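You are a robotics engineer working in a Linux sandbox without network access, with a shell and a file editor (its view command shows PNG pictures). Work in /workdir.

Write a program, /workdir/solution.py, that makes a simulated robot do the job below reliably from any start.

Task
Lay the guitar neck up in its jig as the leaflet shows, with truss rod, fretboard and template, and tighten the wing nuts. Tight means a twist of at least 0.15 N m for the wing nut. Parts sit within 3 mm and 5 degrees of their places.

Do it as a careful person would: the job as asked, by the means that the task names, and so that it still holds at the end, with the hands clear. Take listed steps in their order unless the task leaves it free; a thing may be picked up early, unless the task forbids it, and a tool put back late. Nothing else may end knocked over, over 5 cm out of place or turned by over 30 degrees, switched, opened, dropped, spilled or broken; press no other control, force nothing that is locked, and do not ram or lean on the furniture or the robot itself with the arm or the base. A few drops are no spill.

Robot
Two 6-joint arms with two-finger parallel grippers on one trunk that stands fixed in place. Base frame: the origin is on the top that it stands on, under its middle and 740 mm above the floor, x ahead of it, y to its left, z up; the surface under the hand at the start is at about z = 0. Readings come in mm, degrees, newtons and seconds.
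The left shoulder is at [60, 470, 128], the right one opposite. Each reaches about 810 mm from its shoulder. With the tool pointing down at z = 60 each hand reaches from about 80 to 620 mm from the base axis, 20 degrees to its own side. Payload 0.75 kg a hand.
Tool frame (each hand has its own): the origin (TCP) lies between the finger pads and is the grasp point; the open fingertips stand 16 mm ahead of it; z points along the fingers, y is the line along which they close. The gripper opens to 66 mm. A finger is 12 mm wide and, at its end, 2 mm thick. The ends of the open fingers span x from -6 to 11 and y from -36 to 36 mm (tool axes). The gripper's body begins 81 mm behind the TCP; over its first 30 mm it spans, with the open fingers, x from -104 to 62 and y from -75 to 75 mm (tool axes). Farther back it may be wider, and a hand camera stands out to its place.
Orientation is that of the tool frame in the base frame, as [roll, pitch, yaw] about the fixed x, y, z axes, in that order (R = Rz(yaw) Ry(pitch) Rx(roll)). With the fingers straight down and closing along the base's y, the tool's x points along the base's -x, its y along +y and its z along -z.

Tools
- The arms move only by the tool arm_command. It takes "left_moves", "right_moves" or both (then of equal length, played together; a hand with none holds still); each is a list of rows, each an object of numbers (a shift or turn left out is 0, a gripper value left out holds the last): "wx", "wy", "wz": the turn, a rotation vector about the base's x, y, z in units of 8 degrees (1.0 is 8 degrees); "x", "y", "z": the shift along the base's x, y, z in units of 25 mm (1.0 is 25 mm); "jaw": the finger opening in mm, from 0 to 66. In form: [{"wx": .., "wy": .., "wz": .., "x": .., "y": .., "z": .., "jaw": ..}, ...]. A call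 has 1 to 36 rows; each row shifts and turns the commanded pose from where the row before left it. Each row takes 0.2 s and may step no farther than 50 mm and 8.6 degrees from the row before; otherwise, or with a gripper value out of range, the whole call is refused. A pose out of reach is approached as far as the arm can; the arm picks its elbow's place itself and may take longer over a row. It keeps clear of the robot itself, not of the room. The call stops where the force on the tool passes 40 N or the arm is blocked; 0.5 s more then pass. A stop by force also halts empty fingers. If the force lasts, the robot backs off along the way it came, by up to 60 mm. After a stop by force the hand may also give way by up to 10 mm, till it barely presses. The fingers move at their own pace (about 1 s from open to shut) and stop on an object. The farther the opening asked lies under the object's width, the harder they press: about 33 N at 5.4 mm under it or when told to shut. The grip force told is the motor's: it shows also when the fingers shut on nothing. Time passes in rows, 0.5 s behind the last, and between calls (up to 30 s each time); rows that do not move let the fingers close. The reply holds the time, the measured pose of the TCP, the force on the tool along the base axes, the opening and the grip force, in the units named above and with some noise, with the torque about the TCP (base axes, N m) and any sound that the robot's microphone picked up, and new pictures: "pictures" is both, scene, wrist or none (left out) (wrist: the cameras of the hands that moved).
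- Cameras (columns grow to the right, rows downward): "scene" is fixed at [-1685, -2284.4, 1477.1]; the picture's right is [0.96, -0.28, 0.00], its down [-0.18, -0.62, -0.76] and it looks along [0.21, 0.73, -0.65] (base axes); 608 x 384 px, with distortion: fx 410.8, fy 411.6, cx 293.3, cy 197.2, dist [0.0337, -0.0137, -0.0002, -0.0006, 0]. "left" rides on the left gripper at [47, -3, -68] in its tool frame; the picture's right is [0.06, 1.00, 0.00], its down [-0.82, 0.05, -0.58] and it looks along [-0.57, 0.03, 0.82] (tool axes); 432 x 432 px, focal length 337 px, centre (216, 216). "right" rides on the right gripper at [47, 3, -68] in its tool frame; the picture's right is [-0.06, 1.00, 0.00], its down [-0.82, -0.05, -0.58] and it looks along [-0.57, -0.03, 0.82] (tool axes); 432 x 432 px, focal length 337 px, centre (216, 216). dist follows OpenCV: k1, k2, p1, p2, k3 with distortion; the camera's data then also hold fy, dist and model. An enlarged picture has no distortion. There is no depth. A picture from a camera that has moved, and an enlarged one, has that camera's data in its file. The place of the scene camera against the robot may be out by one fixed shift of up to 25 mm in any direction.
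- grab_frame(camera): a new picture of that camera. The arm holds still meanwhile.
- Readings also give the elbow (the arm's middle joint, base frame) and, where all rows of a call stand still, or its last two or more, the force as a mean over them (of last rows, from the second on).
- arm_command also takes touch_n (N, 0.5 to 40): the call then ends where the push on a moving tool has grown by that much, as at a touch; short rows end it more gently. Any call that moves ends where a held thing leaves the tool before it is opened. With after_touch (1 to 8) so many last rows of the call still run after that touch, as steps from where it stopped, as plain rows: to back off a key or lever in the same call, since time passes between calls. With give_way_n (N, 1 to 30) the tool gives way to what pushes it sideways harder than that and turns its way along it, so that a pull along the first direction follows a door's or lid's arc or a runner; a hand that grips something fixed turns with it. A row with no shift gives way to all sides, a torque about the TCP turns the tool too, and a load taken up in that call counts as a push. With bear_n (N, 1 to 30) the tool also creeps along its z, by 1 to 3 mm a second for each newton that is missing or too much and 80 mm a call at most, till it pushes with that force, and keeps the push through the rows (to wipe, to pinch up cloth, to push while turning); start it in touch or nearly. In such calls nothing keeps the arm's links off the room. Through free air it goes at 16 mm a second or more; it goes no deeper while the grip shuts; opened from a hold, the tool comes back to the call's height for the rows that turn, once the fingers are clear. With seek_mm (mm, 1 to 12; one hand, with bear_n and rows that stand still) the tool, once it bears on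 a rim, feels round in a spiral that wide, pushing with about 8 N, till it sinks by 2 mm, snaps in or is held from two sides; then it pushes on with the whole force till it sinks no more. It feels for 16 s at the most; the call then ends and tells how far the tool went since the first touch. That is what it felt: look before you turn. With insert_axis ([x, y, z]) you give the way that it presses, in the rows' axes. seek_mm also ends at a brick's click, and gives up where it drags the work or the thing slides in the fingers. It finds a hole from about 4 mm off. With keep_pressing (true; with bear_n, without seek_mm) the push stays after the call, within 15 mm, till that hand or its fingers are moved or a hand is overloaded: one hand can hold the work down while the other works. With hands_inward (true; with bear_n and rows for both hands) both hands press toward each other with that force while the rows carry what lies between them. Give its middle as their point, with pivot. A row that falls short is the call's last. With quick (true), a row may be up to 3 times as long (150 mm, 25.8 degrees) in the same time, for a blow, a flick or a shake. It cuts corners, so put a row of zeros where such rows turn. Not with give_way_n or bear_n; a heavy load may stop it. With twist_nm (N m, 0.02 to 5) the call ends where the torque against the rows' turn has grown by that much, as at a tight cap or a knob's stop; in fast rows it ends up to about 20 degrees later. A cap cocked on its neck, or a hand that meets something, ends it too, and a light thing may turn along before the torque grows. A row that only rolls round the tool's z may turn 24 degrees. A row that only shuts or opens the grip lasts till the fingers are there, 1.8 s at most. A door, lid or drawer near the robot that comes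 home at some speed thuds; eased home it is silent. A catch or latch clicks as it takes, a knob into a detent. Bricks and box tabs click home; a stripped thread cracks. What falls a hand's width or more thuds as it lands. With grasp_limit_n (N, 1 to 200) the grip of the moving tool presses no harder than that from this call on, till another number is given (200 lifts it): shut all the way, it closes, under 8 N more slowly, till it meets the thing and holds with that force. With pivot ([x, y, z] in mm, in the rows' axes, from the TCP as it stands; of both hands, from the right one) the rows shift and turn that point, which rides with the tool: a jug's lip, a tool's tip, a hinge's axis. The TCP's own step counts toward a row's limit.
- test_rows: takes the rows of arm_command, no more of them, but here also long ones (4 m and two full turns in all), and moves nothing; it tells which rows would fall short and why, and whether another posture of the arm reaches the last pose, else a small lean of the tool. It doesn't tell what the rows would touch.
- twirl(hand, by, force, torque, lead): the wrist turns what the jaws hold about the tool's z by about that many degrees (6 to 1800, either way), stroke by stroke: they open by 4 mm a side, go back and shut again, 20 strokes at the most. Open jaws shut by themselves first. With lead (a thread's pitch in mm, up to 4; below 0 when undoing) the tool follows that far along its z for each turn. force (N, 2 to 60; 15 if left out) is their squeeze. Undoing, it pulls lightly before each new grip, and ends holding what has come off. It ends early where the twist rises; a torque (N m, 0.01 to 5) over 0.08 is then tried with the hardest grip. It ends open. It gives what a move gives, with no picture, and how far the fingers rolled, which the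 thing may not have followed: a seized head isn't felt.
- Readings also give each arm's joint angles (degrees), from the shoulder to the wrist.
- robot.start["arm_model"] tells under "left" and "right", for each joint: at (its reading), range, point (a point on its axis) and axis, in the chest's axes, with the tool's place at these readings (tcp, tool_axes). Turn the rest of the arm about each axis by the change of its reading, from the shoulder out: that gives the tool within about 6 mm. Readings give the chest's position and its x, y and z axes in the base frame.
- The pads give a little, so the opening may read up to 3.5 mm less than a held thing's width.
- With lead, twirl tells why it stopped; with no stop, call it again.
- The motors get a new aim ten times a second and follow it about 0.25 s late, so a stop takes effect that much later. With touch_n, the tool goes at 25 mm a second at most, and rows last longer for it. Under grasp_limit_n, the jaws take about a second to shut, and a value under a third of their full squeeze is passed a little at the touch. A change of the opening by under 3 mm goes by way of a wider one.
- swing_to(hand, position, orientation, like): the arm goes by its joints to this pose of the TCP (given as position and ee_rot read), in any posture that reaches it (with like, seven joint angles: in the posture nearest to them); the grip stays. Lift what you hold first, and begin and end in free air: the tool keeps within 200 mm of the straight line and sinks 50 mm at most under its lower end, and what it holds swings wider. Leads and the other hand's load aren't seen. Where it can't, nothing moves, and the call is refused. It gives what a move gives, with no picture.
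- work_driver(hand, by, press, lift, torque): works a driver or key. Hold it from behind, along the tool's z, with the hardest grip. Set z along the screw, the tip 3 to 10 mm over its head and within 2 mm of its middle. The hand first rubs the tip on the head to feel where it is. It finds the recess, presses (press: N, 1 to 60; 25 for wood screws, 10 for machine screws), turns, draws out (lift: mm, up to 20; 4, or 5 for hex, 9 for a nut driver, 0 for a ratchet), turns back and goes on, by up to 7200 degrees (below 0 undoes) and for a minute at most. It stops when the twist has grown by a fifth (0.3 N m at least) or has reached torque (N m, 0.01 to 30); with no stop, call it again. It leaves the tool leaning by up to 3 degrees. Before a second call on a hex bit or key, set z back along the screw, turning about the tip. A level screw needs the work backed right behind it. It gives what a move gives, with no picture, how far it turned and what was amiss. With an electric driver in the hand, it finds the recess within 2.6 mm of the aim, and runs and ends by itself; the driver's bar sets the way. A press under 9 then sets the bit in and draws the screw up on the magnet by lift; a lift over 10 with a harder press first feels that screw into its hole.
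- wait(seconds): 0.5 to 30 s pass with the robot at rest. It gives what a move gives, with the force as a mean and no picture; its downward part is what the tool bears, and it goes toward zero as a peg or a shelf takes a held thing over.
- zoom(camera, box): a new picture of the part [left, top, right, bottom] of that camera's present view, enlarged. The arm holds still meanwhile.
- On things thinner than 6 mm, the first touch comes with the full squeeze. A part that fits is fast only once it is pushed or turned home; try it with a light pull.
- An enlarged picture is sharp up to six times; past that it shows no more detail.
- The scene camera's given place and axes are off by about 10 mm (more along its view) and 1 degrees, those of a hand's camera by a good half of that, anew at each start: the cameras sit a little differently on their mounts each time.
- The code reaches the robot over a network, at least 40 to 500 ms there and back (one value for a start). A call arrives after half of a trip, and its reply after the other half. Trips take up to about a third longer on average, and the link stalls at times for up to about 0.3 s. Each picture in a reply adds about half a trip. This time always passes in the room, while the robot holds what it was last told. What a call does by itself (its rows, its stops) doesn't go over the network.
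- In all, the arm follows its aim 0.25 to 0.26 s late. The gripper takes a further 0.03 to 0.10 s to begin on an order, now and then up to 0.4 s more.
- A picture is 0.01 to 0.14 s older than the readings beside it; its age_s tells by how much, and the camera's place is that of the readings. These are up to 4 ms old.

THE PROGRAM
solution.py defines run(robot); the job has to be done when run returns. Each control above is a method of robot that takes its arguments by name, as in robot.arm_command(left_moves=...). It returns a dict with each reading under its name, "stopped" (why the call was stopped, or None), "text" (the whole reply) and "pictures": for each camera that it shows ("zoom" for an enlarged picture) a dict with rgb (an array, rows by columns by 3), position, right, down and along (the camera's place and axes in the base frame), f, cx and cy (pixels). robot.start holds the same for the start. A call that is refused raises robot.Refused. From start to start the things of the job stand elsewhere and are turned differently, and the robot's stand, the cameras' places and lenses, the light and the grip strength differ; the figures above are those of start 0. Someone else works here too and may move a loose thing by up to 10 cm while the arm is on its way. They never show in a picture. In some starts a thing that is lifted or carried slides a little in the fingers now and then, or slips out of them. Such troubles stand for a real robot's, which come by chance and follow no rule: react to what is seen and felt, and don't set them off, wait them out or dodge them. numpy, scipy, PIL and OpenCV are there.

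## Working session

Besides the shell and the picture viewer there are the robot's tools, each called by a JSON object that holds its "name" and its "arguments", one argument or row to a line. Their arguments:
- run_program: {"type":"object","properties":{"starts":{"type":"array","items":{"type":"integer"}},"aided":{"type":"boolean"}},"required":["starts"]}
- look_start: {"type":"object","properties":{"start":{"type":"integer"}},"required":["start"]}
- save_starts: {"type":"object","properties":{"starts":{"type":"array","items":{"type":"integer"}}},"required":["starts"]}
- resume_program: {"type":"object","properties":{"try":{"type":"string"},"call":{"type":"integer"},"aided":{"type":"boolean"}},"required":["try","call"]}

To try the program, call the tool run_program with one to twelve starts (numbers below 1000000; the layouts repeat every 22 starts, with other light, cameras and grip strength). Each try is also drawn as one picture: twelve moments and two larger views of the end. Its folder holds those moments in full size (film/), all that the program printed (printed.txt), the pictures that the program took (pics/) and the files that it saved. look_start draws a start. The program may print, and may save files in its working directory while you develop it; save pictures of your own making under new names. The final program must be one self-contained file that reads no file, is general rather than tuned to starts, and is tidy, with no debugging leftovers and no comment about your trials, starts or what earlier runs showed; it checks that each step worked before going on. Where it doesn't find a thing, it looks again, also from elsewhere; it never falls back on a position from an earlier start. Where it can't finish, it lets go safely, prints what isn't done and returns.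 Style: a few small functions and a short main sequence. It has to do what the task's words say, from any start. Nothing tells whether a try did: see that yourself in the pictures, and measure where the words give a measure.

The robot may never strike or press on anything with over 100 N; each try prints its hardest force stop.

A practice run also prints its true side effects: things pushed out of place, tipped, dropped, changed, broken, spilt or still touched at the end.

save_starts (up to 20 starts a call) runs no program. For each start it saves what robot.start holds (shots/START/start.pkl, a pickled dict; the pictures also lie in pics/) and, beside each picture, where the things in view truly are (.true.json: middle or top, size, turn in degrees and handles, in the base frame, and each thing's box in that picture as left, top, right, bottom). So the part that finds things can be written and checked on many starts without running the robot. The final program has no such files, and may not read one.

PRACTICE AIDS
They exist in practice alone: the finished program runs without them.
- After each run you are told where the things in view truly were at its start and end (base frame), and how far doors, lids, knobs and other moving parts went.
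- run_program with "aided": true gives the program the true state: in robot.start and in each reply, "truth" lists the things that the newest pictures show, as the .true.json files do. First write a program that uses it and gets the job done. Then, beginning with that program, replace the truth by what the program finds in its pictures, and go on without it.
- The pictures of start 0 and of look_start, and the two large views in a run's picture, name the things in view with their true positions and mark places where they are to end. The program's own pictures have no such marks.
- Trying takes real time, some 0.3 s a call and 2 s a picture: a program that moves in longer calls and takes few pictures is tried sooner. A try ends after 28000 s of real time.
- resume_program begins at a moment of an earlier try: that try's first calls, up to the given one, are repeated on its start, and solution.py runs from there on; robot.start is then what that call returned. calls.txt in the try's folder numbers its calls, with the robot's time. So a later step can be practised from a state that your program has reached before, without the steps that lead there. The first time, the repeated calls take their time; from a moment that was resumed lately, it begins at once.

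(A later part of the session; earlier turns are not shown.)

```bash
cd /workdir; cat src/a_geometry.py src/b_shapes.py
```

```text
"""Lays a guitar neck up in its jig.

The hand cameras match edge models of the parts. One Kalman filter holds the places of the parts, on the bench
or in a hand, together with the errors of the arms' readings and of the cameras' mounts. Lengths are in mm.
"""
import copy
from collections import namedtuple
from itertools import islice, product

import cv2
import numpy as np
from scipy.linalg import block_diag, eigvalsh
from scipy.spatial import ConvexHull
from scipy.spatial.transform import Rotation

inv, norm = np.linalg.inv, np.linalg.norm
SIDE = {'left': 1, 'right': -1}
OTHER = {'left': 'right', 'right': 'left'}


class Trouble(Exception):
    """A step cannot be finished."""


# ---------------------------------------------------------------- poses and kinematics

def rot(axes, degrees):
    return Rotation.from_euler(axes, degrees, degrees=True).as_matrix()


def pose(position, turn=np.eye(3)):
    T = np.eye(4)
    T[:3, :3], T[:3, 3] = turn, position
    return T


def flat(x, y, z, yaw=0):
    return pose([x, y, z], rot('z', yaw))


def raised(T, height):
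    return flat(0, 0, height) @ T


def yaw_of(T):
    return np.degrees(np.arctan2(T[1, 0], T[0, 0]))


def tilt_of(T):
    return np.degrees(np.arccos(np.clip(T[2, 2], -1, 1)))


def apply(T, points):
    return np.asarray(points, float) @ T[:3, :3].T + T[:3, 3]


def moved(T, twist):
    """T shifted by twist[:3] and turned about its own origin by the rotation vector twist[3:]."""
    return pose(T[:3, 3] + twist[:3], cv2.Rodrigues(np.array(twist[3:6], float))[0] @ T[:3, :3])


def twist_to(T, start):
    return np.r_[T[:3, 3] - start[:3, 3], Rotation.from_matrix(T[:3, :3] @ start[:3, :3].T).as_rotvec()]


def lever(A, B):
    """Turns a twist about the origin of A into the same twist about the origin of B."""
    L = np.eye(6)
    L[:3, 3:] = np.cross(np.eye(3), B[:3, 3] - A[:3, 3]).T
    return L


def spread(shift, turn):
    """Standard deviations of a twist, from mm and degrees."""
    return np.r_[np.broadcast_to(shift, 3), np.radians(np.broadcast_to(turn, 3))]


DOWN = pose([0, 0, 0], np.diag([-1., 1, -1]))
JOINTS = [0, 1, 3, 4, 5, 6]


class Chain:
    """Kinematics of one arm, in degrees."""

    def __init__(self, start, hand):
        model, chest = start['arm_model'][hand], np.array(start['chest position'])
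        self.home, self.limits, self.points, axes = (np.array(model[key], float)[JOINTS]
                                                     for key in ('at', 'range', 'point', 'axis'))
        self.points += chest
        self.axes = axes / norm(axes, axis=1, keepdims=True)
        self.tool = pose(model['tcp'] + chest, Rotation.from_matrix(np.transpose(model['tool_axes'])).as_matrix())

    def forward(self, q):
        """The tool's pose and its twist per degree of each joint."""
        T, axes, points = np.eye(4), [], []
        for axis, point, angle in zip(self.axes, self.points, np.radians(q - self.home)):
            axes.append(T[:3, :3] @ axis)
            points.append(apply(T, point))
            R = cv2.Rodrigues(axis * angle)[0]
            T = T @ pose(point - R @ point, R)
        T = T @ self.tool
        return T, np.radians(np.hstack([np.cross(axes, T[:3, 3] - points), axes]).T)

    def guess(self, T):
        q = np.r_[self.home[0], 15, 90, 0, 75, 0]
        now, then = (X[:3, 3] - 200 * X[:3, 2] - self.points[0] for X in (self.tool, T))
        q[0] += np.degrees(np.arctan2(np.cross(now, then) @ self.axes[0], now[:2] @ then[:2]))
        F, J = self.forward(q)
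        q[5] = yaw_of(inv(F) @ T) * np.sign(J[3:, 5] @ F[:3, 2])
        return q

    def inverse(self, T, seed=None):
        """Joint angles for a pose, and by how many mm they miss it."""
        q = self.guess(T) if seed is None else np.array(seed, float)
        weights = np.r_[1, 1, 1, 200, 200, 200]
        for _ in range(30):
            F, J = self.forward(q)
            miss, J = twist_to(T, F) * weights, J * weights[:, None]
            if norm(miss) < .01:
                break
            step = np.linalg.solve(J.T @ J + .01 * np.eye(6), J.T @ miss)
            q += step * min(1, 20 / abs(step).max())
            q[:5] = np.clip(q[:5], *self.limits[:5].T)
        if seed is None:
            q[5] = (q[5] + 180) % 360 - 180
        return q, norm(miss)


# ---------------------------------------------------------------- what the parts look like

# Mean and spread of log(red / green), log(blue / green) and log brightness, all against the bench.
COLOURS = dict(
    bench=([0, 0, 0], [.04, .04, .25]), wood=([.2, -.2, 0], [.035, .045, .25]),
    pine=([.255, -.31, -.05], [.035, .055, .25]), maple=([.13, -.13, .33], [.04, .05, .17]),
    red=([.62, -.05, -.15], [.17, .08, .3]), teal=([-.2, .06, .08], [.06, .04, .25]),
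    blue=([-.35, .58, -.28], [.13, .17, .3]), brown=([.22, -.05, -.45], [.06, .05, .22]),
    white=([.04, .04, .42], [.04, .04, .17]), orange=([.44, -.65, -.1], [.07, .14, .3]),
    brass=([.3, -.95, -.3], [.17, .45, .7]), steel=([0, .03, 0], [.08, .12, .8]),
    black=([.03, .03, -1.5], [.1, .12, .45]))
COLOUR = {name: k for k, name in enumerate(COLOURS)}
COLOUR_MEAN, COLOUR_SPREAD = np.float32(list(COLOURS.values())).transpose(1, 0, 2)
METALS = [COLOUR['steel'], COLOUR['brass']]
RIM, CREASE, HOLE, ROUND = range(4)


def rectangle(x, y, length, width):
    return [(x + i * length / 2, y + j * width / 2) for i, j in ((-1, -1), (1, -1), (1, 1), (-1, 1))]


def circle(x, y, radius, corners=16):
    return [(x + radius * np.cos(a), y + radius * np.sin(a)) for a in np.arange(corners) * 2 * np.pi / corners]


class Shape:
    """Edge points, coloured spots and convex solids of a part. Its origin lies in its underside."""

    def __init__(self):
        self.edges = np.zeros((0, 14))    # point, outward, tangent, way to the opposite edge, colour, kind
        self.spots = np.zeros((0, 5))     # point, colour, weight (below 0: must not have that colour)
        self.solids = []

    def line(self, a, b, outward, colour, kind=RIM, depth=(0, 0, 0)):
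        a, b = np.array(a, float), np.array(b, float)
        count = max(1, int(norm(b - a) / 1.5 - .77))
        rest = np.r_[outward, (b - a) / norm(b - a), depth, COLOUR[colour], kind]
        rows = np.c_[np.linspace(a, b, count + 2)[1:-1], np.tile(rest, (count, 1))]
        self.edges = np.vstack([self.edges, rows])

    def outline(self, corners, z, colour, kind=RIM, depth=0, skip=(), frame=np.eye(3)):
        corners = np.c_[corners, np.full(len(corners), z)] @ frame.T
        for k, (a, b) in enumerate(zip(corners, np.roll(corners, -1, 0))):
            if k not in skip:
                outward = np.cross(b - a, frame[:, 2]) / norm(b - a) * (-1 if kind == HOLE else 1)
                self.line(a, b, outward, colour, kind, frame[:, 2] * depth)

    def solid(self, corners, low, high, frame=np.eye(3)):
        self.hull(np.array([(*corner, z) for corner in corners for z in (low, high)]) @ frame.T)

    def hull(self, points):
        self.solids.append(np.unique(ConvexHull(points).equations.round(5), axis=0))

    def slab(self, corners, low, high, colour, skip=()):
        """A flat piece that is told by its upper edges."""
        self.outline(corners, high, colour, CREASE, low - high, skip)

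    def lump(self, corners, low, high, colour, skip=(), frame=np.eye(3)):
        """A piece that is told by its silhouette."""
        self.outline(corners, high, colour, RIM, low - high, skip, frame)
        self.outline(corners, low, colour, RIM, high - low, skip, frame)
        self.solid(corners, low, high, frame)

    def cylinder(self, a, b, radius, colour):
        for side in (radius, -radius):
            self.line(a, b, (0, 0, 0), colour, ROUND, (side, 0, 0))

    def paint(self, points, colour, weight=1):
        self.spots = np.vstack([self.spots, [(*point, COLOUR[colour], weight) for point in points]])

    def paint_rims(self, colour, count, inside=3, outside=6, weight=1):
        """Spots just inside and outside the upper edges of that colour."""
        rows = self.edges[(self.edges[:, 12] == COLOUR[colour]) & (self.edges[:, 13] < HOLE) & (self.edges[:, 11] <= 0)]
        rows = rows[np.linspace(0, len(rows) - 1, count).astype(int)]
        self.paint(rows[:, :3] - inside * rows[:, 3:6], colour, weight)
        self.paint(rows[:, :3] + outside * rows[:, 3:6], colour, -.7 * weight)


JIG_TOP, NECK_THICK, HEAD_THICK, BOARD_THICK, BAR_THICK, BLOCK_THICK, REST_TOP = 17.8, 21.8, 15.8, 6, 16, 18, 12
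STUD_TOP, PIN_LENGTH = 74.5, 26
STUDS = [(-205, 46), (-205, -46), (-5, 46), (-5, -46)]
PIN_HOLES = [(-302.5, 16), (82.5, -14)]
PEGS = [(165.5, 0), (243.5, 10)]
NECK_X, BOARD_X, TEMPLATE_X = 2.4, -93, 229.5
INLAYS = [(199, 222, 19, -14.9), (131.35, 151.7, 19.6, -15.6), (71.1, 89.6, 20.4, -17.2), (17.6, 34, 20.9, -17.7),
          (-30.2, -15.5, 21.4, -18.2), (-92.2, -79.9, 21.9, -18.6), (-144.4, -134, 22.4, -19.5),
          (-174.3, -165.25, 22.6, -19), (-201.1, -193, 22.9, -19.4)]
TEMPLATE = [(-86, -23), (-74, -23.7), (-40, -35.8), (24, -18.6), (78.5, -1.2), (86.2, 10.6), (72, 23), (22, 24.8),
            (-28, 30.7), (-46, 34.2), (-64, 26.2), (-86, 23.2)]
WING = [(7, 2), (12, 5), (17, 13.5), (16.5, 18), (11.5, 18), (5, 10)]
HUB = (7.1, 9.9, 3.1)


def jig_shape():
    s = Shape()
    s.slab(rectangle(0, 0, 699.8, 124.4), 0, JIG_TOP - .8, 'wood')
    s.solid(rectangle(0, 0, 699.8, 124.4), 0, JIG_TOP)
    stops = [(338.5, 0, 15.6, 40), (-335.9, 0, 19.8, 40)]
    stops += [(x, y * side, 30, width) for x, y, width in ((-290.1, 37.3, 15.5), (100, 35.4, 18.8)) for side in (1, -1)]
    for stop in stops:
        s.lump(rectangle(*stop), JIG_TOP, JIG_TOP + 8.3, 'red')
    for x, y in STUDS:
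        s.cylinder((x, y, JIG_TOP + 6), (x, y, STUD_TOP - 2), 3, 'steel')
        s.outline(circle(x, y, 2.8, 10), STUD_TOP - .6, 'steel', depth=-9)
        s.outline(circle(x, y, 7), JIG_TOP + 2, 'steel', depth=-2)
    s.paint_rims('wood', 70)
    s.paint_rims('red', 30, 5, 7, 2)
    return s


def neck_shape():
    s = Shape()
    shaft = [(-327.5, -28.9), (142.5, -24.45), (142.5, 24.45), (-327.5, 28.9)]
    head = [(142.5, -24.45), (167.4, -42), (327.5, -42), (327.5, 42), (167.4, 42), (142.5, 24.45)]
    s.slab(shaft, 0, NECK_THICK, 'maple')
    s.slab(head, 0, HEAD_THICK, 'teal', skip=[5])
    s.solid(shaft, 0, NECK_THICK)
    s.solid(head, 0, HEAD_THICK)
    slot = [(-309.2, 5.3), (-282.1, 5.3), (-282.1, 3.65), (123.5, 3.65)]
    s.outline([(x, -y) for x, y in slot] + slot[::-1], NECK_THICK, 'maple', HOLE)
    for x, y in PIN_HOLES:
        s.outline(circle(x, y, 3.33), NECK_THICK, 'maple', HOLE)
    for x, y in PEGS:
        s.cylinder((x, y, HEAD_THICK + 1), (x, y, 25), 3, 'steel')
        s.outline(circle(x, y, 3, 10), 25, 'steel', depth=-9)
    s.paint_rims('maple', 50, 5)
    s.paint_rims('teal', 30, 5)
    return s


def rod_shape():
    s = Shape()
    s.lump(rectangle(12, 0, 404, 5.6), 0, 8.6, 'blue', skip=[3])
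    s.cylinder((-213, 0, 4.5), (-191, 0, 4.5), 4.4, 'brass')
    s.outline(circle(0, 4.5, 4.4), -214, 'brass', depth=24, frame=rot('xz', [90, 90]))
    s.paint_rims('blue', 60, 2.8, 9)
    s.paint([(x, 0, 8.6) for x in (-209, -202, -195)], 'bench', -5)
    s.paint([(x, 0, 8.6) for x in (-209, -202, -195, 220, 226)], 'blue', -3)
    s.paint([(x, 0, 8.6) for x in (-220, -226, 220, 226)], 'bench', 2)
    return s


def board_shape():
    s = Shape()
    corners = [(-232.5, -27), (232.5, -22.5), (232.5, 22.5), (-232.5, 27)]
    s.slab(corners, 0, BOARD_THICK, 'brown')
    s.solid(corners, 0, BOARD_THICK)
    for x, y in PIN_HOLES:
        s.outline(circle(x - BOARD_X, y, 3.32), BOARD_THICK, 'brown', HOLE)
    for start, end, base, tip in INLAYS:
        s.outline([(start, tip), (end, base), (start, base)], BOARD_THICK, 'white')
        s.paint([(start + (end - start) / 3, y, BOARD_THICK) for y in (7, 14)], 'white', 2)
    s.paint_rims('brown', 60)
    return s


def template_shape():
    s = Shape()
    s.slab(TEMPLATE, 0, BOARD_THICK, 'white')
    s.solid(TEMPLATE, 0, BOARD_THICK)
    for x, y in ((-64, 0), (14, 10)):
        s.outline(circle(x, y, 6.4), BOARD_THICK, 'red')
        s.paint([(*p, BOARD_THICK) for p in circle(x, y, 4.7, 4)], 'red', 2)
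    s.paint_rims('white', 50)
    return s


def bar_shape():
    s = Shape()
    s.slab(rectangle(0, 0, 24, 116), 0, BAR_THICK, 'orange')
    s.solid(rectangle(0, 0, 24, 116), 0, BAR_THICK)
    for y in (46, -46):
        s.outline(circle(0, y, 3.83), BAR_THICK, 'orange', HOLE)
    s.paint_rims('orange', 40, 4, 12)
    return s


def block_shape():
    s = Shape()
    s.slab(rectangle(0, 0, 32, 90), 0, BLOCK_THICK, 'pine')
    s.solid(rectangle(0, 0, 32, 90), 0, BLOCK_THICK)
    s.paint_rims('pine', 40, 4, 12)
    return s


def pin_shape():
    s = Shape()
    s.cylinder((0, 0, 1.5), (0, 0, PIN_LENGTH - 1.5), 3, 'brass')
    for z, depth in ((PIN_LENGTH - .9, -20), (.9, 20)):
        s.outline(circle(0, 0, 2.8, 24), z, 'brass', depth=depth)
    s.solid(circle(0, 0, 2.8, 8), .5, PIN_LENGTH - .5)
    s.paint([(0, 0, z) for z in range(12, 26, 2)], 'brass')
    s.paint([(*p, z) for p in circle(0, 0, 8, 6) for z in (14, 24)], 'brass', -.4)
    return s


def nut_shape():
    s = Shape()
    radius, height, bore = HUB
    s.lump(circle(0, 0, radius), 0, height, 'steel')
    s.outline(circle(0, 0, bore), height, 'steel', HOLE)
    for yaw in (0, 180):
        s.lump(WING, -1.75, 1.75, 'steel', skip=[len(WING) - 1], frame=rot('xz', [90, yaw]))
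    s.paint([(0, 0, height - 1)], 'black', 5)
    s.paint([(*p, height) for p in circle(0, 0, 5.5, 6)], 'steel', .5)
    s.paint([(x * side, 0, z) for x, z in ((10, 10), (13, 13), (14.5, 17)) for side in (1, -1)], 'steel')
    s.paint([(x, y * side, 8) for x, y in ((-14, 13), (0, 17), (14, 13)) for side in (1, -1)], 'steel', -1)
    s.paint([(26 * side, 0, 14) for side in (1, -1)], 'steel', -1)
    s.paint([(*p, 0) for p in circle(0, 0, 28, 8)], 'bench', .4)
    return s


def finger_shape(opening):
    """Both fingers in the tool's frame, with the edges that the hand's camera sees."""
    s = Shape()
    for side in (1, -1):
        ridge_tip, ridge, tip_near, tip_far, far, root = (np.array([x, (y + opening / 2) * side, z]) for x, y, z in (
            (7.4, 2.2, 17), (14.75, 17.5, -19), (6.45, 0, 17), (-2.35, 0, 17), (-19, 4.6, -29), (20, 6, -45)))
        s.line(ridge_tip, ridge, (0, 0, 1), 'black')
        s.line(tip_far, tip_near, (0, -side, 0), 'black')
        s.line(far, tip_far, (0, -side, 0), 'black')
        s.hull([ridge_tip, 2 * ridge - ridge_tip, tip_near, tip_far, 1.4 * far - .4 * tip_far, root])
    return s


SHAPES = dict(jig=jig_shape(), neck=neck_shape(), rod=rod_shape(), board=board_shape(), template=template_shape(),
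              bar=bar_shape(), block=block_shape(), pin=pin_shape(), nut=nut_shape())


def kind_of(part):
    return part.split()[0]
```

```bash
cd /workdir; cat src/c_vision.py src/d_world.py
```

```text
# ---------------------------------------------------------------- matching shapes to pictures

def log_colours(rgb):
    logs = np.log(np.float32(rgb) + 4)
    return np.dstack([logs[..., 0] - logs[..., 1], logs[..., 2] - logs[..., 1], logs.mean(-1)])


def bench_colour(images):
    """The commonest near-grey colour."""
    pixels = np.vstack([log_colours(cv2.blur(rgb, (3, 3))).reshape(-1, 3) for rgb in images])
    pixels = pixels[(pixels[:, 2] > 4.3) & (pixels[:, 2] < 5.45)]
    counts = cv2.GaussianBlur(np.histogram2d(*pixels[:, :2].T, bins=60, range=[[-.3, .3]] * 2)[0], (0, 0), 2)[:38]
    peak = np.array(np.unravel_index(counts.argmax(), counts.shape)) / 100 - .295
    return np.float32(np.median(pixels[abs(pixels[:, :2] - peak).max(1) < .05], 0))


def misfit(seen, colours):
    """Squared distance of pixels from these colours; where the picture is burnt out the hue counts less."""
    slack = COLOUR_SPREAD[colours] + seen[..., 3:] * np.float32([.1, .03, .05])
    return (((seen[..., :3] - COLOUR_MEAN[colours]) / slack) ** 2).sum(-1)


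class Picture:
    """A hand camera's picture, with the state of the arm that took it."""

    def __init__(self, data, hand, joints, opening, bench):
        self.hand, self.joints, self.fingers = hand, joints, finger_shape(opening)
        self.f, self.centre, self.size = data['f'], np.array([data['cx'], data['cy']]), len(data['rgb'])
        rgb = cv2.GaussianBlur(np.float32(data['rgb']), (0, 0), .6)
        self.colours = np.dstack([log_colours(rgb) - bench, np.clip(rgb.max(-1) / 10 - 24.2, 0, 1)])
        grey = (abs(self.colours[..., :2]).max(-1) < .04) & (abs(self.colours[..., 2]) < .5)
        if grey.mean() > .05:
            self.colours[..., 2] -= .7 * np.median(self.colours[grey, 2])
        self.maps = {}

    def project(self, points):
        return points[..., :2] / np.maximum(points[..., 2:], 1) * self.f + self.centre

    def slopes(self, points, origin):
        """Pixels by which points move, per twist about origin."""
        shift = np.dstack([np.tile(np.eye(2), (len(points), 1, 1)), -points[:, :2] / points[:, 2:]])
        shift *= self.f / points[:, 2:, None]
        return np.dstack([shift, np.cross((points - origin)[:, None], shift)])

    def classes(self):
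        """Per pixel, how much it looks like each material. Steel is told by grey detail, black by a dark dot."""
        likely = np.exp(-misfit(self.colours[..., None, :], slice(None)) / 2) / COLOUR_SPREAD.prod(1)
        likely[..., COLOUR['steel']] /= 10
        shares = likely / (likely.sum(-1, keepdims=True) + .05)
        for alike in ([COLOUR['wood'], COLOUR['pine']], [COLOUR['white'], COLOUR['maple']]):
            shares[..., alike] = shares[..., alike].sum(-1, keepdims=True)
        light = np.ascontiguousarray(self.colours[..., 2])
        detail = light - (cv2.medianBlur(np.uint8(np.clip(light * 50 + 150, 0, 255)), 41) / 50 - 3)
        grey = np.exp(-(norm(cv2.blur(self.colours[..., :2], (5, 5)), axis=-1) / .14) ** 4)
        shares[..., COLOUR['steel']] = grey * np.clip(cv2.blur(abs(detail), (3, 3)) / .15 - .3, 0, 1)
        filled = cv2.morphologyEx(light, cv2.MORPH_CLOSE, cv2.getStructuringElement(cv2.MORPH_ELLIPSE, (17, 17)))
        shares[..., COLOUR['black']] = np.clip((filled - light) / .5 - .4, 0, 1)
        robot = cv2.morphologyEx(np.uint8(light < -.8), cv2.MORPH_OPEN, np.ones((19, 19), np.uint8))
        return np.float32((shares - .3) * (cv2.dilate(robot, np.ones((9, 9), np.uint8)) == 0)[..., None])

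    def likeness(self, pixels, colours, blur=0):
        """How much the pixels look like these colours: from -0.3 to 0.7, and 0 where they cannot be seen."""
        if not self.maps:
            self.maps[0] = np.pad(self.classes(), ((1, 1), (1, 1), (0, 0)))
        if blur not in self.maps:
            self.maps = {0: self.maps[0], blur: cv2.blur(self.maps[0], (blur, blur), borderType=cv2.BORDER_REPLICATE)}
        cells = np.clip(pixels + 1, 0, self.size + 1).astype(int)
        return self.maps[blur][cells[..., 1], cells[..., 0], colours]


def hidden(points, solids):
    """Which points, in the camera's frame, lie behind a solid."""
    ends = points * (1 - 4 / norm(points, axis=1, keepdims=True))
    behind = np.zeros(len(points), bool)
    for planes in solids:
        rate = ends @ planes[:, :3].T + 1e-9
        cut = -planes[:, 3] / rate
        behind |= np.where(rate < 0, cut, 0).max(1) < np.where(rate > 0, cut, 1).min(1).clip(None, 1)
    return behind


def visible_edges(picture, shape, T, solids):
    """The shape's edge points that show when it lies at T in the camera's frame, some 4 px apart."""
    rows = shape.edges
    point, (outward, tangent, depth) = apply(T, rows[:, :3]), (rows[:, k:k + 3] @ T[:3, :3].T for k in (3, 6, 9))
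    kind, colour = rows[:, 13], rows[:, 12].astype(int)
    curved = kind == ROUND
    across = np.cross(tangent[curved], point[curved])
    outward[curved] = across / norm(across, axis=1, keepdims=True) * rows[curved, 9:10]
    point[curved] += outward[curved]
    pixel = picture.project(point)
    normal = (picture.project(point + tangent / 10) - pixel)[:, ::-1] * [1, -1]
    normal *= np.sign(((picture.project(point + outward / 10) - pixel) * normal).sum(1))[:, None]
    normal /= norm(normal, axis=1, keepdims=True) + 1e-9
    flank = ((picture.project(point + depth) - pixel) * normal).sum(1)
    shows = (flank < .7) | curved | (kind == CREASE) & (flank > 3.5)
    k = np.flatnonzero(shows & (point[:, 2] > 20) & (abs(pixel - picture.size / 2) < picture.size / 2 - 4).all(1))
    cell = np.c_[pixel[k] // 4, (np.arctan2(*normal[k].T) * 2 / np.pi + .3) % 4 // 1] @ [1, 500, 250000]
    k = k[np.unique(cell, return_index=True)[1]]
    k = k[~hidden(point[k], solids)]
    darker = (kind == CREASE) & (flank > 1) | (kind == HOLE)
    return pixel[k], normal[k], picture.slopes(point[k], T[:3, 3]), colour[k], darker[k]


def find_edges(picture, pixel, normal, colour, darker, reach):
    """Along each normal: how well each step of colour suits the edge, and how far out it lies."""
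    steps = np.arange(-reach - 3, reach + 3.01, .5)
    grid = pixel[:, None] + normal[:, None] * steps[:, None] - .5
    along = (normal[:, ::-1] * [1, -1])[:, None]
    seen = sum(cv2.remap(picture.colours, *np.float32(grid + along * k).transpose(2, 0, 1), cv2.INTER_LINEAR,
                         borderMode=cv2.BORDER_REPLICATE) for k in (-1, 0, 1)) / 3

    def at(values, shift):
        return values[:, 6 + shift:len(steps) - 6 + shift]

    strange, seen = misfit(seen, colour[:, None]), seen[..., :3]
    rgb = np.exp(seen @ np.float32([[2, -1, -1], [-1, -1, 2], [3, 3, 3]]) / 3)
    slope = norm(at(rgb, 1) - at(rgb, -1), axis=-1)
    before, after = np.roll(slope, 1, 1), np.roll(slope, -1, 1)
    contrast = norm((at(seen, 3) - at(seen, -3)) * [2, 2, 1], axis=-1)
    leaves = np.where(darker[:, None], at(seen, 4)[..., 2] < at(seen, -4)[..., 2] - .08,
                      (at(strange, 4) > at(strange, -4) + 1.5) | np.isin(colour, METALS)[:, None])
    merit = ((slope >= before) & (slope > after) & leaves) * np.clip(contrast / .3 - .3, 0, 1)
    merit /= 1 + (np.minimum(at(strange, -4), at(strange, -6)) / 12) ** 3
    merit[:, [0, -1]] = 0
    fraction = (before - after) / 4 / np.minimum(before - 2 * slope + after, -1e-6)
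    return merit, steps[6:-6] + np.clip(fraction, -.3, .3), at(seen, 0)[..., 2].max(1) < -.95


def rough_fit(picture, shape, T, prior, solids, blur):
    """The twist, drawn from the prior, that best puts the shape's spots on their colours."""
    points = apply(T, shape.spots[:, :3])
    shows = (points[:, 2] > 30) & ~hidden(points, solids)
    shows &= (abs(picture.project(points) - picture.size / 2) < .6 * picture.size).all(1)
    points, colours, weights = points[shows], shape.spots[shows, 3].astype(int), shape.spots[shows, 4]
    pixel, slopes = picture.project(points), picture.slopes(points, T[:3, 3])
    mean, cov, random = np.zeros(6), prior, np.random.default_rng(0)
    for blur in [b for b in (25, 17, 11, 7) if b <= blur] + [5, 5, 5]:
        tries = random.multivariate_normal(mean, cov, 1500, check_valid='ignore')
        score = picture.likeness(pixel + np.tensordot(tries, slopes, (1, 2)), colours, blur) @ weights
        best = tries[np.argsort((tries @ inv(prior) * tries).sum(1) / 4 - score)[:50]]
        mean, cov = best.mean(0), np.cov(best.T) * 1.5
    return mean


def fit(picture, shape, T, prior, solids):
    """Fits a shape expected at T. Gives the information on its twist (matrix and vector) and the share of the edges
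    that agree, taken in the direction where it is least; None if too little of the shape should show."""
    slopes = visible_edges(picture, shape, T, solids)[2]
    if len(slopes) < 12:
        return None
    doubt = np.sqrt(np.percentile((slopes @ prior * slopes).sum(2).max(1), 80))
    twist, reach = np.zeros(7), np.clip(2.5 * doubt + 2, 4, 44)
    if doubt > 6 and len(shape.spots):
        twist[:6], reach = rough_fit(picture, shape, T, prior, solids, doubt * 1.5), 12
    stiffness = block_diag(inv(prior), 6)       # the seventh unknown is by how many px all edges seem to swell
    for reach in np.geomspace(reach, 3, 2 + int(np.log2(reach / 3))).round():
        pixel, normal, both_ways, colour, darker = visible_edges(picture, shape, moved(T, twist), solids)
        if len(pixel) < 12:
            return None
        merit, offset, covered = find_edges(picture, pixel, normal, colour, darker, reach)
        slopes, rows = np.c_[np.einsum('ni,nij->nj', normal, both_ways), ~darker], np.arange(len(pixel))
        offset += (slopes[:, :6] @ twist[:6])[:, None]
        for width in np.geomspace(reach / 1.5, reach / 4, 4):
            weight = merit / (1 + ((offset - (slopes @ twist)[:, None]) / width) ** 2) ** 2
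            pick = weight.argmax(1)
            matrix, vector = (slopes.T * weight[rows, pick]) @ slopes, slopes.T @ (weight * offset)[rows, pick]
            twist = np.linalg.solve(matrix + stiffness, vector)
    agree = (merit[rows, pick] > .15) & (abs(offset[rows, pick] - slopes @ twist) < 1.5)
    if (agree | ~covered).sum() < 12:
        return None
    floor = 2 * np.einsum('nij,nik->jk', both_ways, both_ways) / len(pixel) + 1e-3 * np.eye(6)
    share = eigvalsh(*(slopes[k, :6].T @ slopes[k, :6] + floor for k in (agree, agree | ~covered)))[0]
    swell = matrix[:6, 6] / (matrix[6, 6] + stiffness[6, 6])
    return matrix[:6, :6] - np.outer(swell, matrix[6, :6]), vector[:6] - swell * vector[6], min(share, agree.mean() * 2)


def sweep(picture, shape, T, reach):
    """Tries a small two-sided shape at every turn about its z and every shift across the view of up to reach mm.
    Gives the best share of its edges that lie on steps of brightness, with that shift in pixels and that turn."""
    light, span = np.ascontiguousarray(picture.colours[..., 2]), int(reach * picture.f / T[2, 3])
    steps = abs(np.dstack([cv2.Sobel(light, -1, 1, 0), cv2.Sobel(light, -1, 0, 1)]) @ np.float32(circle(0, 0, 1)[:8]).T)
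    steps = cv2.blur(np.clip((steps - 2 * np.roll(steps, 4, -1)) / .3 - .3, 0, 1), (3, 3))
    steps, best = np.pad(steps.transpose(2, 0, 1), ((0, 0), (span, span), (span, span))), (0, None, 0)
    for yaw in range(-88, 90, 4):
        pixel, normal = visible_edges(picture, shape, T @ flat(0, 0, 0, yaw), [])[:2]
        directions = np.int32(np.round(np.arctan2(normal[:, 1], normal[:, 0]) * 8 / np.pi)) % 8
        score = np.zeros((2 * span + 1,) * 2)
        for (u, v), direction in zip(np.int32(pixel), directions):
            score += steps[direction, v:v + len(score), u:u + len(score)] / max(len(pixel), 30)
        if score.max() > best[0]:
            best = score.max(), np.array(np.unravel_index(score.argmax(), score.shape))[::-1] - span, yaw
    return best


def mosaic(views, grid, layers, blur):
    """For each (height, colour), a map over the grid of x and y of how well it suits the sharpest picture."""
    maps, best = {layer: np.zeros(grid.shape[:2], np.float32) for layer in layers}, np.zeros(grid.shape[:2])
    for picture, camera in views:
        for k, (z, colour) in enumerate(layers):
            points = apply(inv(camera), np.dstack([grid, np.full(best.shape, z)]))
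            pixels = picture.project(points)
            if k == 0:
                sharpness = picture.f * (camera[2, 3] - z) / norm(points, axis=-1) ** 3
                better = (sharpness > best) & (points[..., 2] > 30) & (picture.likeness(pixels, 0) != 0)
                best[better] = sharpness[better]
            maps[z, colour][better] = picture.likeness(pixels[better], int(colour), blur)
    return maps


def search(views, shape, height, area):
    """Where in the area (low x, low y, high x, high y) a shape may lie level at that height: a list of (score, pose),
    best first. A full match scores about 1."""
    spots, weights = shape.spots, shape.spots[:, 4] / (np.where(shape.spots[:, 4] > 0, .7, -.3) @ shape.spots[:, 4])
    radius = norm(spots[:, :2], axis=1).max()
    cell = np.clip(radius / 30, 1.5, 3.5)
    margin = int(radius / cell) + 2
    xs, ys = (np.arange(area[k] - margin * cell, area[k + 2] + margin * cell, cell) for k in (0, 1))
    layers = [(round(height + z), colour) for z, colour in spots[:, 2:4]]
    maps = mosaic(views, np.dstack(np.meshgrid(xs, ys, indexing='ij')), sorted(set(layers)), 3)
    rows, columns = len(xs) - 2 * margin, len(ys) - 2 * margin
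    best, best_yaw = np.full((rows, columns), -1.), np.zeros((rows, columns))
    for yaw in np.arange(0, 360, min(12, 130 * cell / radius)):
        score = np.zeros((rows, columns), np.float32)
        cells = np.int32(np.round(spots[:, :2] @ rot('z', yaw)[:2, :2].T / cell)) + margin
        for (i, j), layer, weight in zip(cells, layers, weights):
            cv2.scaleAdd(maps[layer][i:i + rows, j:j + columns], weight, score, score)
        best_yaw[score > best] = yaw
        best = np.maximum(best, score)
    found, apart = [], int(22 / cell)
    while len(found) < 10 and best.max() > 0:
        i, j = np.unravel_index(best.argmax(), best.shape)
        found.append((best[i, j], flat(xs[i + margin], ys[j + margin], height, best_yaw[i, j])))
        best[max(i - apart, 0):i + apart, max(j - apart, 0):j + apart] = 0
    return found


# ---------------------------------------------------------------- where things are

OFFSET_SPREAD = np.array([.6, 1.5, 2.5, 1.5, 2, 3])      # degrees between the joints and their readings
PLAY_SPREAD = np.array([.06, .1, .15, .15, .2, .15])     # the part of that which changes with posture and load
GOOD = .35                                               # share of edges that makes a match


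def given_mount(hand):
    return pose([47, -2.8 * SIDE[hand], -68], rot('xyz', [-35.07, 0, 90 - 3.41 * SIDE[hand]]))


class World:
    """A tree of frames (bench, hands, cameras, parts) with one covariance over all their errors."""

    def __init__(self, chains, joints):
        self.chains, self.joints = chains, joints
        self.value, self.parent, self.slot, self.cov = {}, {}, {}, np.zeros((0, 0))
        self.empty_spots, self.homes = [], {}       # where a search went wrong; the places each part was taken from
        for hand in SIDE:
            self.put((hand, 'offset'), np.zeros(6), OFFSET_SPREAD)
            self.put((hand, 'play'), np.zeros(6), PLAY_SPREAD)
            self.put((hand, 'camera'), given_mount(hand), spread(5, .6), hand)

    def put(self, name, value, deviations, parent=None):
        """Enters a thing, or forgets what was known of it."""
        if name not in self.slot:
            self.slot[name] = slice(len(self.cov), len(self.cov) + 6)
            self.cov = np.pad(self.cov, (0, 6))
        self.value[name], self.parent[name] = value, parent
        self.cov[self.slot[name]] = self.cov[:, self.slot[name]] = 0
        self.loosen(name, deviations)

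    def loosen(self, name, deviations, axes=np.eye(3)):
        axes = block_diag(axes, axes)
        self.cov[self.slot[name], self.slot[name]] += axes * np.square(deviations) @ axes.T

    def snapshot(self):
        return copy.deepcopy((self.value, self.parent, self.slot, self.cov, self.joints))

    def restore(self, snapshot):
        self.value, self.parent, self.slot, self.cov, self.joints = snapshot

    def parts(self):
        return [name for name in self.value if isinstance(name, str)]

    def offsets(self, hand):
        return self.value[hand, 'offset'] + self.value[hand, 'play']

    def follow(self, hand, joints, change=0):
        """Takes new joint readings; the farther the arm went, the less of its play is still known."""
        keep, slot = np.exp(-norm(joints - self.joints[hand]) / 40 - change - .01), self.slot[hand, 'play']
        self.joints[hand] = joints
        self.value[hand, 'play'] *= keep
        self.cov[slot] *= keep
        self.cov[:, slot] *= keep
        self.loosen((hand, 'play'), PLAY_SPREAD * np.sqrt(1 - keep ** 2))

    def frame(self, name):
        """A thing's pose in the base frame, and its twist per error of the state."""
        slopes = np.zeros((6, len(self.cov)))
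        if name is None:
            return np.eye(4), slopes
        if name in SIDE:
            T, J = self.chains[name].forward(self.joints[name] + self.offsets(name))
            slopes[:, self.slot[name, 'offset']] = slopes[:, self.slot[name, 'play']] = J
            return T, slopes
        base, slopes = self.frame(self.parent[name])
        T = base @ self.value[name]
        slopes = lever(base, T) @ slopes
        slopes[:, self.slot[name]] += block_diag(base[:3, :3], base[:3, :3])
        return T, slopes

    def relative(self, name, to):
        (T, slopes), (base, base_slopes) = self.frame(name), self.frame(to)
        return inv(base) @ T, block_diag(base[:3, :3], base[:3, :3]).T @ (slopes - lever(base, T) @ base_slopes)

    def __getitem__(self, name):
        return self.frame(name)[0]

    def attach(self, name, parent):
        """From now on the thing moves with that parent."""
        self.value[name], slopes = self.relative(name, parent)
        self.parent[name], change = parent, np.eye(len(self.cov))
        change[self.slot[name]] = slopes
        self.cov = change @ self.cov @ change.T

    def learn(self, slopes, matrix, vector):
        gain = self.cov @ slopes.T @ inv(matrix @ slopes @ self.cov @ slopes.T + np.eye(len(matrix)))
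        step = gain @ vector
        self.cov -= gain @ matrix @ slopes @ self.cov
        self.cov = (self.cov + self.cov.T) / 2
        for name, value in self.value.items():
            self.value[name] = moved(value, step[self.slot[name]]) if value.ndim == 2 else value + step[self.slot[name]]

    def assume(self, name, to, T, deviations):
        """Takes it as known that a thing lies at T against another."""
        now, slopes = self.relative(name, to)
        self.learn(slopes, np.diag(deviations ** -2.), twist_to(T, now) / deviations ** 2)

    def solids(self, picture, part):
        """All that can hide a part's edges, as planes in the camera's frame; other things count a little larger."""
        camera = self[picture.hand, 'camera']
        things = [(SHAPES[kind_of(name)], name) for name in self.parts()] + [(picture.fingers, picture.hand)]
        growth = {name: 2.5 for name in self.parts() if self.parent[name] == part} | {part: -.3, self.parent[part]: -.8}
        views = [(shape, inv(self[name]) @ camera, growth.get(name, .8)) for shape, name in things]
        return [planes @ view - [0, 0, 0, grow] for shape, view, grow in views for planes in shape.solids]

    def match(self, picture, name, shape, solids):
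        """Learns from a shape in a picture. Gives the share of its edges found, or None if too few should show."""
        T, slopes = self.relative(name, (picture.hand, 'camera'))
        noise = np.diag(spread(.12, .04) ** 2)
        result = fit(picture, shape, T, slopes @ self.cov @ slopes.T + noise, solids)
        if result is None:
            return None
        matrix, vector, share = result
        if share > GOOD:
            damping = inv(np.eye(6) + matrix @ noise)
            self.learn(slopes, damping @ matrix, damping @ vector)
        return share

    def see(self, picture, parts=None):
        """Learns from the parts in a picture, the large and well-known ones first, and from nuts only when held."""
        self.follow(picture.hand, picture.joints)
        parts = parts or [part for part in self.parts() if kind_of(part) != 'nut' or self.parent[part] in SIDE]
        parts = sorted(parts, key=lambda part: list(SHAPES).index(kind_of(part)))
        return {part: self.match(picture, part, SHAPES[kind_of(part)], self.solids(picture, part)) for part in parts}

    def see_nut(self, picture, nut, doubt):
        """Learns where an upright nut lies and how it is turned. Tells whether it shows."""
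        self.see(picture)
        T, slopes = self.relative(nut, (picture.hand, 'camera'))
        score, shift, yaw = sweep(picture, SHAPES['nut'], T, 14)
        if score > GOOD:
            self.loosen(nut, doubt)
            self.learn(picture.slopes(apply(T, [(0, 0, 10)]), T[:3, 3])[0] @ slopes, np.eye(2), shift)
            self.value[nut] = self.value[nut] @ flat(0, 0, 0, yaw)
        return score > GOOD

    def camera_of(self, picture):
        tool = self.chains[picture.hand].forward(picture.joints + self.value[picture.hand, 'offset'])[0]
        return tool @ self.value[picture.hand, 'camera']
```

```bash
cd /workdir; cat src/e_arm.py src/f_find.py
```

```text
# ---------------------------------------------------------------- moving an arm

REACH = 598                                           # shoulder to wrist, with the elbow still a little bent
CLEAR = 150                                           # at this height a hand and its load clear all on the bench
RUN_UP = np.array([1.2, 2.2, 1.8, 1.5, -1.5, 2])      # degrees of travel that take up the friction of each joint
LAG = np.array([-.28, .25, .05, -.18, .15, -.27])     # usual degrees from aim to reading after such a run-up
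BACKLASH = np.array([.55, 1.1, 1.3, .35, -.4, .5])    # how much more a joint trails when it goes the other way
BODY = np.array(list(product((-104, -20, 62), (-75, 0, 75), [-81])))
FREE_VIEW = 22                                        # degrees from the tool's z at which the fingers hide least


def row_between(start, end):
    twist = twist_to(end, start)
    return dict(zip(('x', 'y', 'z', 'wx', 'wy', 'wz'), np.r_[twist[:3] / 25, np.degrees(twist[3:]) / 8].tolist()))


class Arm:
    """An arm with its gripper and camera. It takes true poses; aim holds the joint angles told to the motors."""

    def __init__(self, robot, world, hand):
        self.robot, self.world, self.hand, self.chain = robot, world, hand, world.chains[hand]
        self.shoulder, self.aim, self.lag = self.chain.points[1], self.chain.home, LAG
        self.bench, self.adrift, self.clockwise = None, True, np.sign(self.chain.axes[5] @ self.chain.tool[:3, 2])
        tool = self.read(robot.start)
        self.camera_shift = robot.start['pictures'][hand]['position'] - (tool @ given_mount(hand))[:3, 3]

    @property
    def tool(self):
        return self.world[self.hand]

    @property
    def roll(self):
        """The wrist's turn, clockwise as seen from behind the fingers."""
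        return self.world.joints[self.hand][5] * self.clockwise

    @property
    def give(self):
        """By how many mm something holds the tool above its aim."""
        return (self.chain.forward(self.world.joints[self.hand] - self.lag)[0] - self.chain.forward(self.aim)[0])[2, 3]

    @property
    def is_up(self):
        return self.tool[2, 3] > CLEAR - 18

    def read(self, reply):
        tool = pose(reply[f'{self.hand}_position'], rot('xyz', reply[f'{self.hand}_ee_rot']))
        self.world.follow(self.hand, self.chain.inverse(tool, np.array(reply[f'{self.hand}_joint angles'])[JOINTS])[0])
        self.opening, self.stopped = reply[f'{self.hand}_width'], reply.get('stopped')
        return tool

    def joints_for(self, T, seed=None):
        return self.chain.inverse(T, seed)[0] - self.world.offsets(self.hand) - self.lag

    def strain(self, T, wound=False):
        """How awkward a pose is; infinite where it is out of reach. A wound wrist is ready for a long clockwise turn."""
        stretch = norm(apply(T, [0, 0, -200]) - self.shoulder)
        if stretch > REACH or norm(apply(T, BODY)[:, :2] - self.shoulder[:2], axis=1).min() < 72:
            return np.inf
        roll = (self.chain.guess(T)[5] + 180) % 360 - 180
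        return max(0, stretch - 520) / 40 + (abs(roll + 130 * self.clockwise) if wound else max(0, abs(roll) - 110)) / 20

    def reaches(self, T):
        q, miss = self.chain.inverse(T)
        return self.strain(T) < np.inf and miss < .1 and abs(q[5]) < 163 and 15 < q[4] < 120

    def overhead(self, T):
        """The pose lifted clear of the bench, and drawn toward the shoulder if it would be out of reach."""
        T = raised(T, max(0, CLEAR - T[2, 3]))
        wrist = apply(T, [0, 0, -200]) - self.shoulder
        return flat(*wrist[:2] * min(0, np.sqrt(REACH ** 2 - wrist[2] ** 2) / norm(wrist[:2]) - 1), 0) @ T

    def rows_to(self, start, end, step, turn):
        """How many rows lie between two aims, at that many mm and degrees a row."""
        twist = twist_to(self.chain.forward(end)[0], self.chain.forward(start)[0])
        return max(norm(twist[:3]) / step, np.degrees(norm(twist[3:])) / turn) + 1e-6

    def send(self, aims, jaw=None, **options):
        """Plays a row for each aim, or more where one would be too long. Tells whether all of them ran."""
        turn = 24 if options.get('quick') else 8.4
        aims = np.vstack([np.linspace(a, b, 2 + int(self.rows_to(a, b, 48, turn)))[1:]
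                          for a, b in zip([self.aim, *aims], aims)])
        for batch in np.array_split(aims, -(-len(aims) // 36)):
            poses = [self.chain.forward(q)[0] for q in [self.aim, *batch]]
            rows = [row_between(*pair) for pair in zip(poses, poses[1:])]
            if jaw is not None:
                rows[0]['jaw'] = jaw
            self.read(self.robot.arm_command(**{f'{self.hand}_moves': rows}, **options))
            self.aim = batch[-1]
            if self.stopped:
                self.aim, self.adrift = self.world.joints[self.hand] - self.lag, True
                break
        return not self.stopped

    def glide(self, path, step=45, turn=8, **options):
        """Eases along a path of aims, by at most step mm and turn degrees a row."""
        path = np.vstack([self.aim] + [np.linspace(a, b, 2 + int(abs(b - a).max() / 3))[1:]
                                       for a, b in zip([self.aim, *path], path)])
        length = np.cumsum([0] + [self.rows_to(a, b, step, turn) for a, b in zip(path, path[1:])])
        count = np.arange(1, int(length[-1] + 1.7) + 2)
        marks = np.cumsum(np.minimum(np.minimum(count, count[::-1]), 2.5))
        marks *= length[-1] / marks[-1]
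        return self.send(np.transpose([np.interp(marks, length, joint) for joint in path.T]), **options)

    def straight(self, start, end, seed):
        """Aims along the straight line between two poses, with each joint's backlash taken up."""
        twist, aims = twist_to(end, start), [seed]
        for share in np.linspace(0, 1, 2 + int(norm(twist[:3]) / 20)):
            aims.append(self.joints_for(moved(start, twist * share), aims[-1]))
        against = np.clip(.5 - 2.5 * np.gradient(aims[1:], axis=0) * np.sign(RUN_UP), 0, 1)
        return list(aims[1:] - BACKLASH * against)

    def shift(self, T, **options):
        return self.glide(self.straight(self.tool, T, self.aim), **options)

    def lift(self, height):
        return self.shift(raised(self.tool, height), step=12)

    def sunk(self, depth):
        return self.chain.inverse(raised(self.chain.forward(self.aim)[0], -depth), self.aim)[0]

    def lower(self, depth, step=5):
        """Lowers the aim, wherever the tool is; what stops the tool is pressed the harder."""
        return self.glide([self.sunk(part) for part in np.linspace(0, depth, 2 + int(abs(depth) / 10))[1:]], step=step)

    def swing(self, T):
        """Goes quickly to a pose in free air."""
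        q = self.joints_for(T)
        aim = self.chain.forward(q)[0]
        try:
            self.read(self.robot.swing_to(
                hand=self.hand, position=aim[:3, 3].tolist(), like=np.insert(q, 2, 0).tolist(),
                orientation=Rotation.from_matrix(aim[:3, :3]).as_euler('xyz', degrees=True).tolist()))
        except self.robot.Refused:
            return self.glide([q])
        self.aim, self.adrift = self.world.joints[self.hand] - self.lag if self.stopped else q, bool(self.stopped)
        return not self.stopped

    def rise(self):
        return self.is_up or self.shift(self.overhead(self.tool))

    def travel(self, T):
        """Up, over and down to a pose."""
        return self.rise() and self.swing(self.overhead(T)) and (T[2, 3] > CLEAR - 1 or self.shift(T))

    def settle(self, T, tolerance, radius=0, tries=4):
        """Comes to a pose by the same run-up again and again, until all within radius of the tool is that near."""
        if self.adrift:
            self.swing(self.tool)
        for attempt in range(tries):
            q = self.joints_for(T, self.aim)
            if not self.send([q - RUN_UP * share for share in (1, 1, .66, .33, 0)]):
                return False
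            self.lag = self.lag + (self.world.joints[self.hand] - q - self.lag) * max(.5, 1 - .3 * attempt)
            miss = twist_to(T, self.tool)
            if np.hypot(norm(miss[:2]), miss[5] * radius) < tolerance:
                break
        return True

    def set_jaw(self, opening):
        self.send([self.aim] * 2, jaw=opening)

    def viewpoint(self, point, distance, slant=4, avoid=None):
        """A pose from which the camera sees a point, if it can at that slant, with the tool well away from avoid."""
        yaw = np.degrees(np.arctan2(*(point - self.shoulder)[1::-1]))
        for slant in sorted(range(4, 65, 6), key=lambda angle: abs(angle - slant)):
            turn = rot('yz', [FREE_VIEW - slant, yaw]) @ DOWN[:3, :3]
            sight, nearest = turn @ rot('y', -FREE_VIEW)[:, 2], point - turn @ given_mount(self.hand)[:3, 3]
            T = pose(nearest - sight * max(distance, (nearest[2] - CLEAR) / sight[2]), turn)
            if self.reaches(T) and (avoid is None or norm(T[:2, 3] - avoid[:2]) > 260):
                return T

    def park(self):
        spot = flat(270, 400 * SIDE[self.hand], 220) @ DOWN
        if norm(self.tool[:3, 3] - spot[:3, 3]) > 30:
            self.travel(spot)

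    def shoot(self, point=None, radius=0):
        """A picture's data; with a point, an enlarged picture of what lies within radius of it."""
        if point is None:
            return self.robot.grab_frame(camera=self.hand)['pictures'][self.hand]
        whole = self.robot.start['pictures'][self.hand]
        seen, size = apply(inv(self.world[self.hand, 'camera']), point), len(whole['rgb'])
        half = int(np.clip(radius * whole['f'] / seen[2], size / 12, size / 2))
        centre = np.int32(np.clip(seen[:2] / seen[2] * whole['f'] + size / 2, half, size - half))
        return self.robot.zoom(camera=self.hand, box=np.r_[centre - half, centre + half].tolist())['pictures']['zoom']

    def develop(self, data):
        axes = Rotation.from_matrix(np.transpose([data['right'], data['down'], data['along']])).as_matrix()
        tool = pose(data['position'] - self.camera_shift, axes) @ inv(given_mount(self.hand))
        joints = self.chain.inverse(tool, self.world.joints[self.hand])[0]
        return Picture(data, self.hand, joints, self.opening, self.bench)

    def look(self, point=None, radius=0):
        """Learns from a new picture. Gives, for each part that should show, the share of its edges found."""
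        return self.world.see(self.develop(self.shoot(point, radius)))

    def inspect(self, part, doubt, zoom=0):
        """Looks at a part that may have moved by about doubt; if it does not match, allows for four times as much."""
        picture = self.develop(self.shoot(self.world[part][:3, 3], zoom) if zoom else self.shoot())
        if kind_of(part) == 'nut' and self.world.parent[part] != self.hand:
            return self.world.see_nut(picture, part, doubt)
        self.world.loosen(part, doubt)
        share, before = self.world.see(picture)[part], self.world.snapshot()
        if share is not None and share <= GOOD:
            self.world.loosen(part, 4 * doubt)
            share = self.world.see(picture, [part])[part]
            if not share or share <= GOOD:
                self.world.restore(before)
        return share is not None and share > GOOD
# ---------------------------------------------------------------- finding the parts

BARS, NUTS, PINS = ([f'{kind} {k}' for k in range(count)] for kind, count in (('bar', 2), ('nut', 4), ('pin', 2)))
LOOSE = [['neck'], ['board'], ['rod'], ['template'], ['block'], BARS, NUTS]
LEAST_SCORE = dict(jig=.2, neck=.5, rod=.6, board=.5, template=.28, bar=.55, block=.6, nut=.73)
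LIES_AT = dict(rod=REST_TOP, board=REST_TOP, template=REST_TOP)
BENCH = (50, -600, 690, 680)
# x, y, z, yaw and pitch of the left hand for pictures that cover its half of the bench
SURVEY = [(290, 145, 250, -29, 18), (428, 276, 224, -6, 19), (479, 584, 343, -90, 16), (269, 477, 305, 108, 29),
          (169, 174, 366, 89, 32)]
SECOND_SURVEY = [(370, 145, 312, -154, 21), (395, 585, 279, -20, 21), (471, 320, 373, 142, 33),
                 (236, 445, 294, 98, 28), (112, 148, 323, -4, 12)]


def survey(arms, views):
    """Pictures of the whole bench."""
    pictures = []
    for arm in arms:
        side, shots = SIDE[arm.hand], []
        for x, y, z, yaw, pitch in views:
            arm.travel(pose([x, y * side, z], rot('yz', [pitch, yaw * side])) @ DOWN)
            shots.append(arm.shoot())
        arm.park()
        if arm.bench is None:
            arm.bench = bench_colour([shot['rgb'] for shot in shots])
        pictures += [arm.develop(shot) for shot in shots]
    return pictures


def covers(world, part, point, margin):
    """Whether a point lies over a part's outline."""
    corners = SHAPES[kind_of(part)].edges[:, :2]
    inside = apply(inv(world[part]), point)[:2]
    return (inside > corners.min(0) - margin).all() and (inside < corners.max(0) + margin).all()


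def locate(world, pictures, parts, area=BENCH):
    """Searches the pictures for like parts that lie on the bench, and enters them. Gives those still missing.
    Their edges must bear a find out, except for nuts, which are too small for that from afar."""
    kind, missing = kind_of(parts[0]), list(parts)
    found = search([(picture, world.camera_of(picture)) for picture in pictures], SHAPES[kind], LIES_AT.get(kind, 0), area)
    found = [(score - .1 * sum(norm(T[:2, 3] - spot) < 15 for spot in world.empty_spots), T) for score, T in found]
    for score, T in sorted(found, key=lambda find: -find[0]):
        if score < LEAST_SCORE[kind] or not missing:
            break
        others = [other for other in world.parts() if other not in missing + PINS]
        if any(covers(world, other, T[:3, 3], 6) for other in others) or norm(abs(T[:2, 3]) - [60, 470]) < 105:
            continue
        before, part = world.snapshot(), missing[0]
        if part in world.parts() and kind == 'block' and abs(yaw_of(inv(world[part]) @ T)) > 90:
            T = T @ flat(0, 0, 0, 180)
        shift, turn = dict(jig=(20, 3), nut=(6, 15)).get(kind, (6, 4))
        world.put(part, T, spread([shift, shift, .1], [.03, .03, turn]))
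        shares = [1] if kind == 'nut' else [world.see(picture, [part])[part] or 0 for picture in pictures]
        for hand, joints in before[-1].items():
            world.follow(hand, joints)
        if max(shares) > .45:
            missing.remove(part)
        else:
            world.restore(before)
    return missing


def find_all(world, arms):
    wanted = [['jig'], *LOOSE]
    for views in (SURVEY, SECOND_SURVEY):
        pictures = survey(arms, views)
        for picture in pictures[::3]:
            world.match(picture, picture.hand, picture.fingers, [])
        wanted = [missing for parts in wanted if (missing := locate(world, pictures, parts))]
        if not wanted:
            break
    else:
        raise Trouble(f'not found: {", ".join(sum(wanted, []))}')
    for pin, y in zip(PINS, (22, -22)):
        world.put(pin, flat(0, y, BLOCK_THICK / 2), spread(.3, .5), 'block')


def find_again(world, arms, arm, part):
    """Looks for a part that is not where it was thought to be: round that place first, then all over the bench."""
    spot = world[part][:2, 3]
    view = arm.viewpoint(np.r_[spot, 0], 330)
    if view is not None and arm.travel(view):
        if not locate(world, [arm.develop(arm.shoot())], [part], np.r_[spot - 140, spot + 140]):
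            return
    world.empty_spots.append(spot)
    arm.park()
    for views in (SECOND_SURVEY, SURVEY):
        if not locate(world, survey(arms, views), [part]):
            return
    raise Trouble(f'{part} is lost')
```

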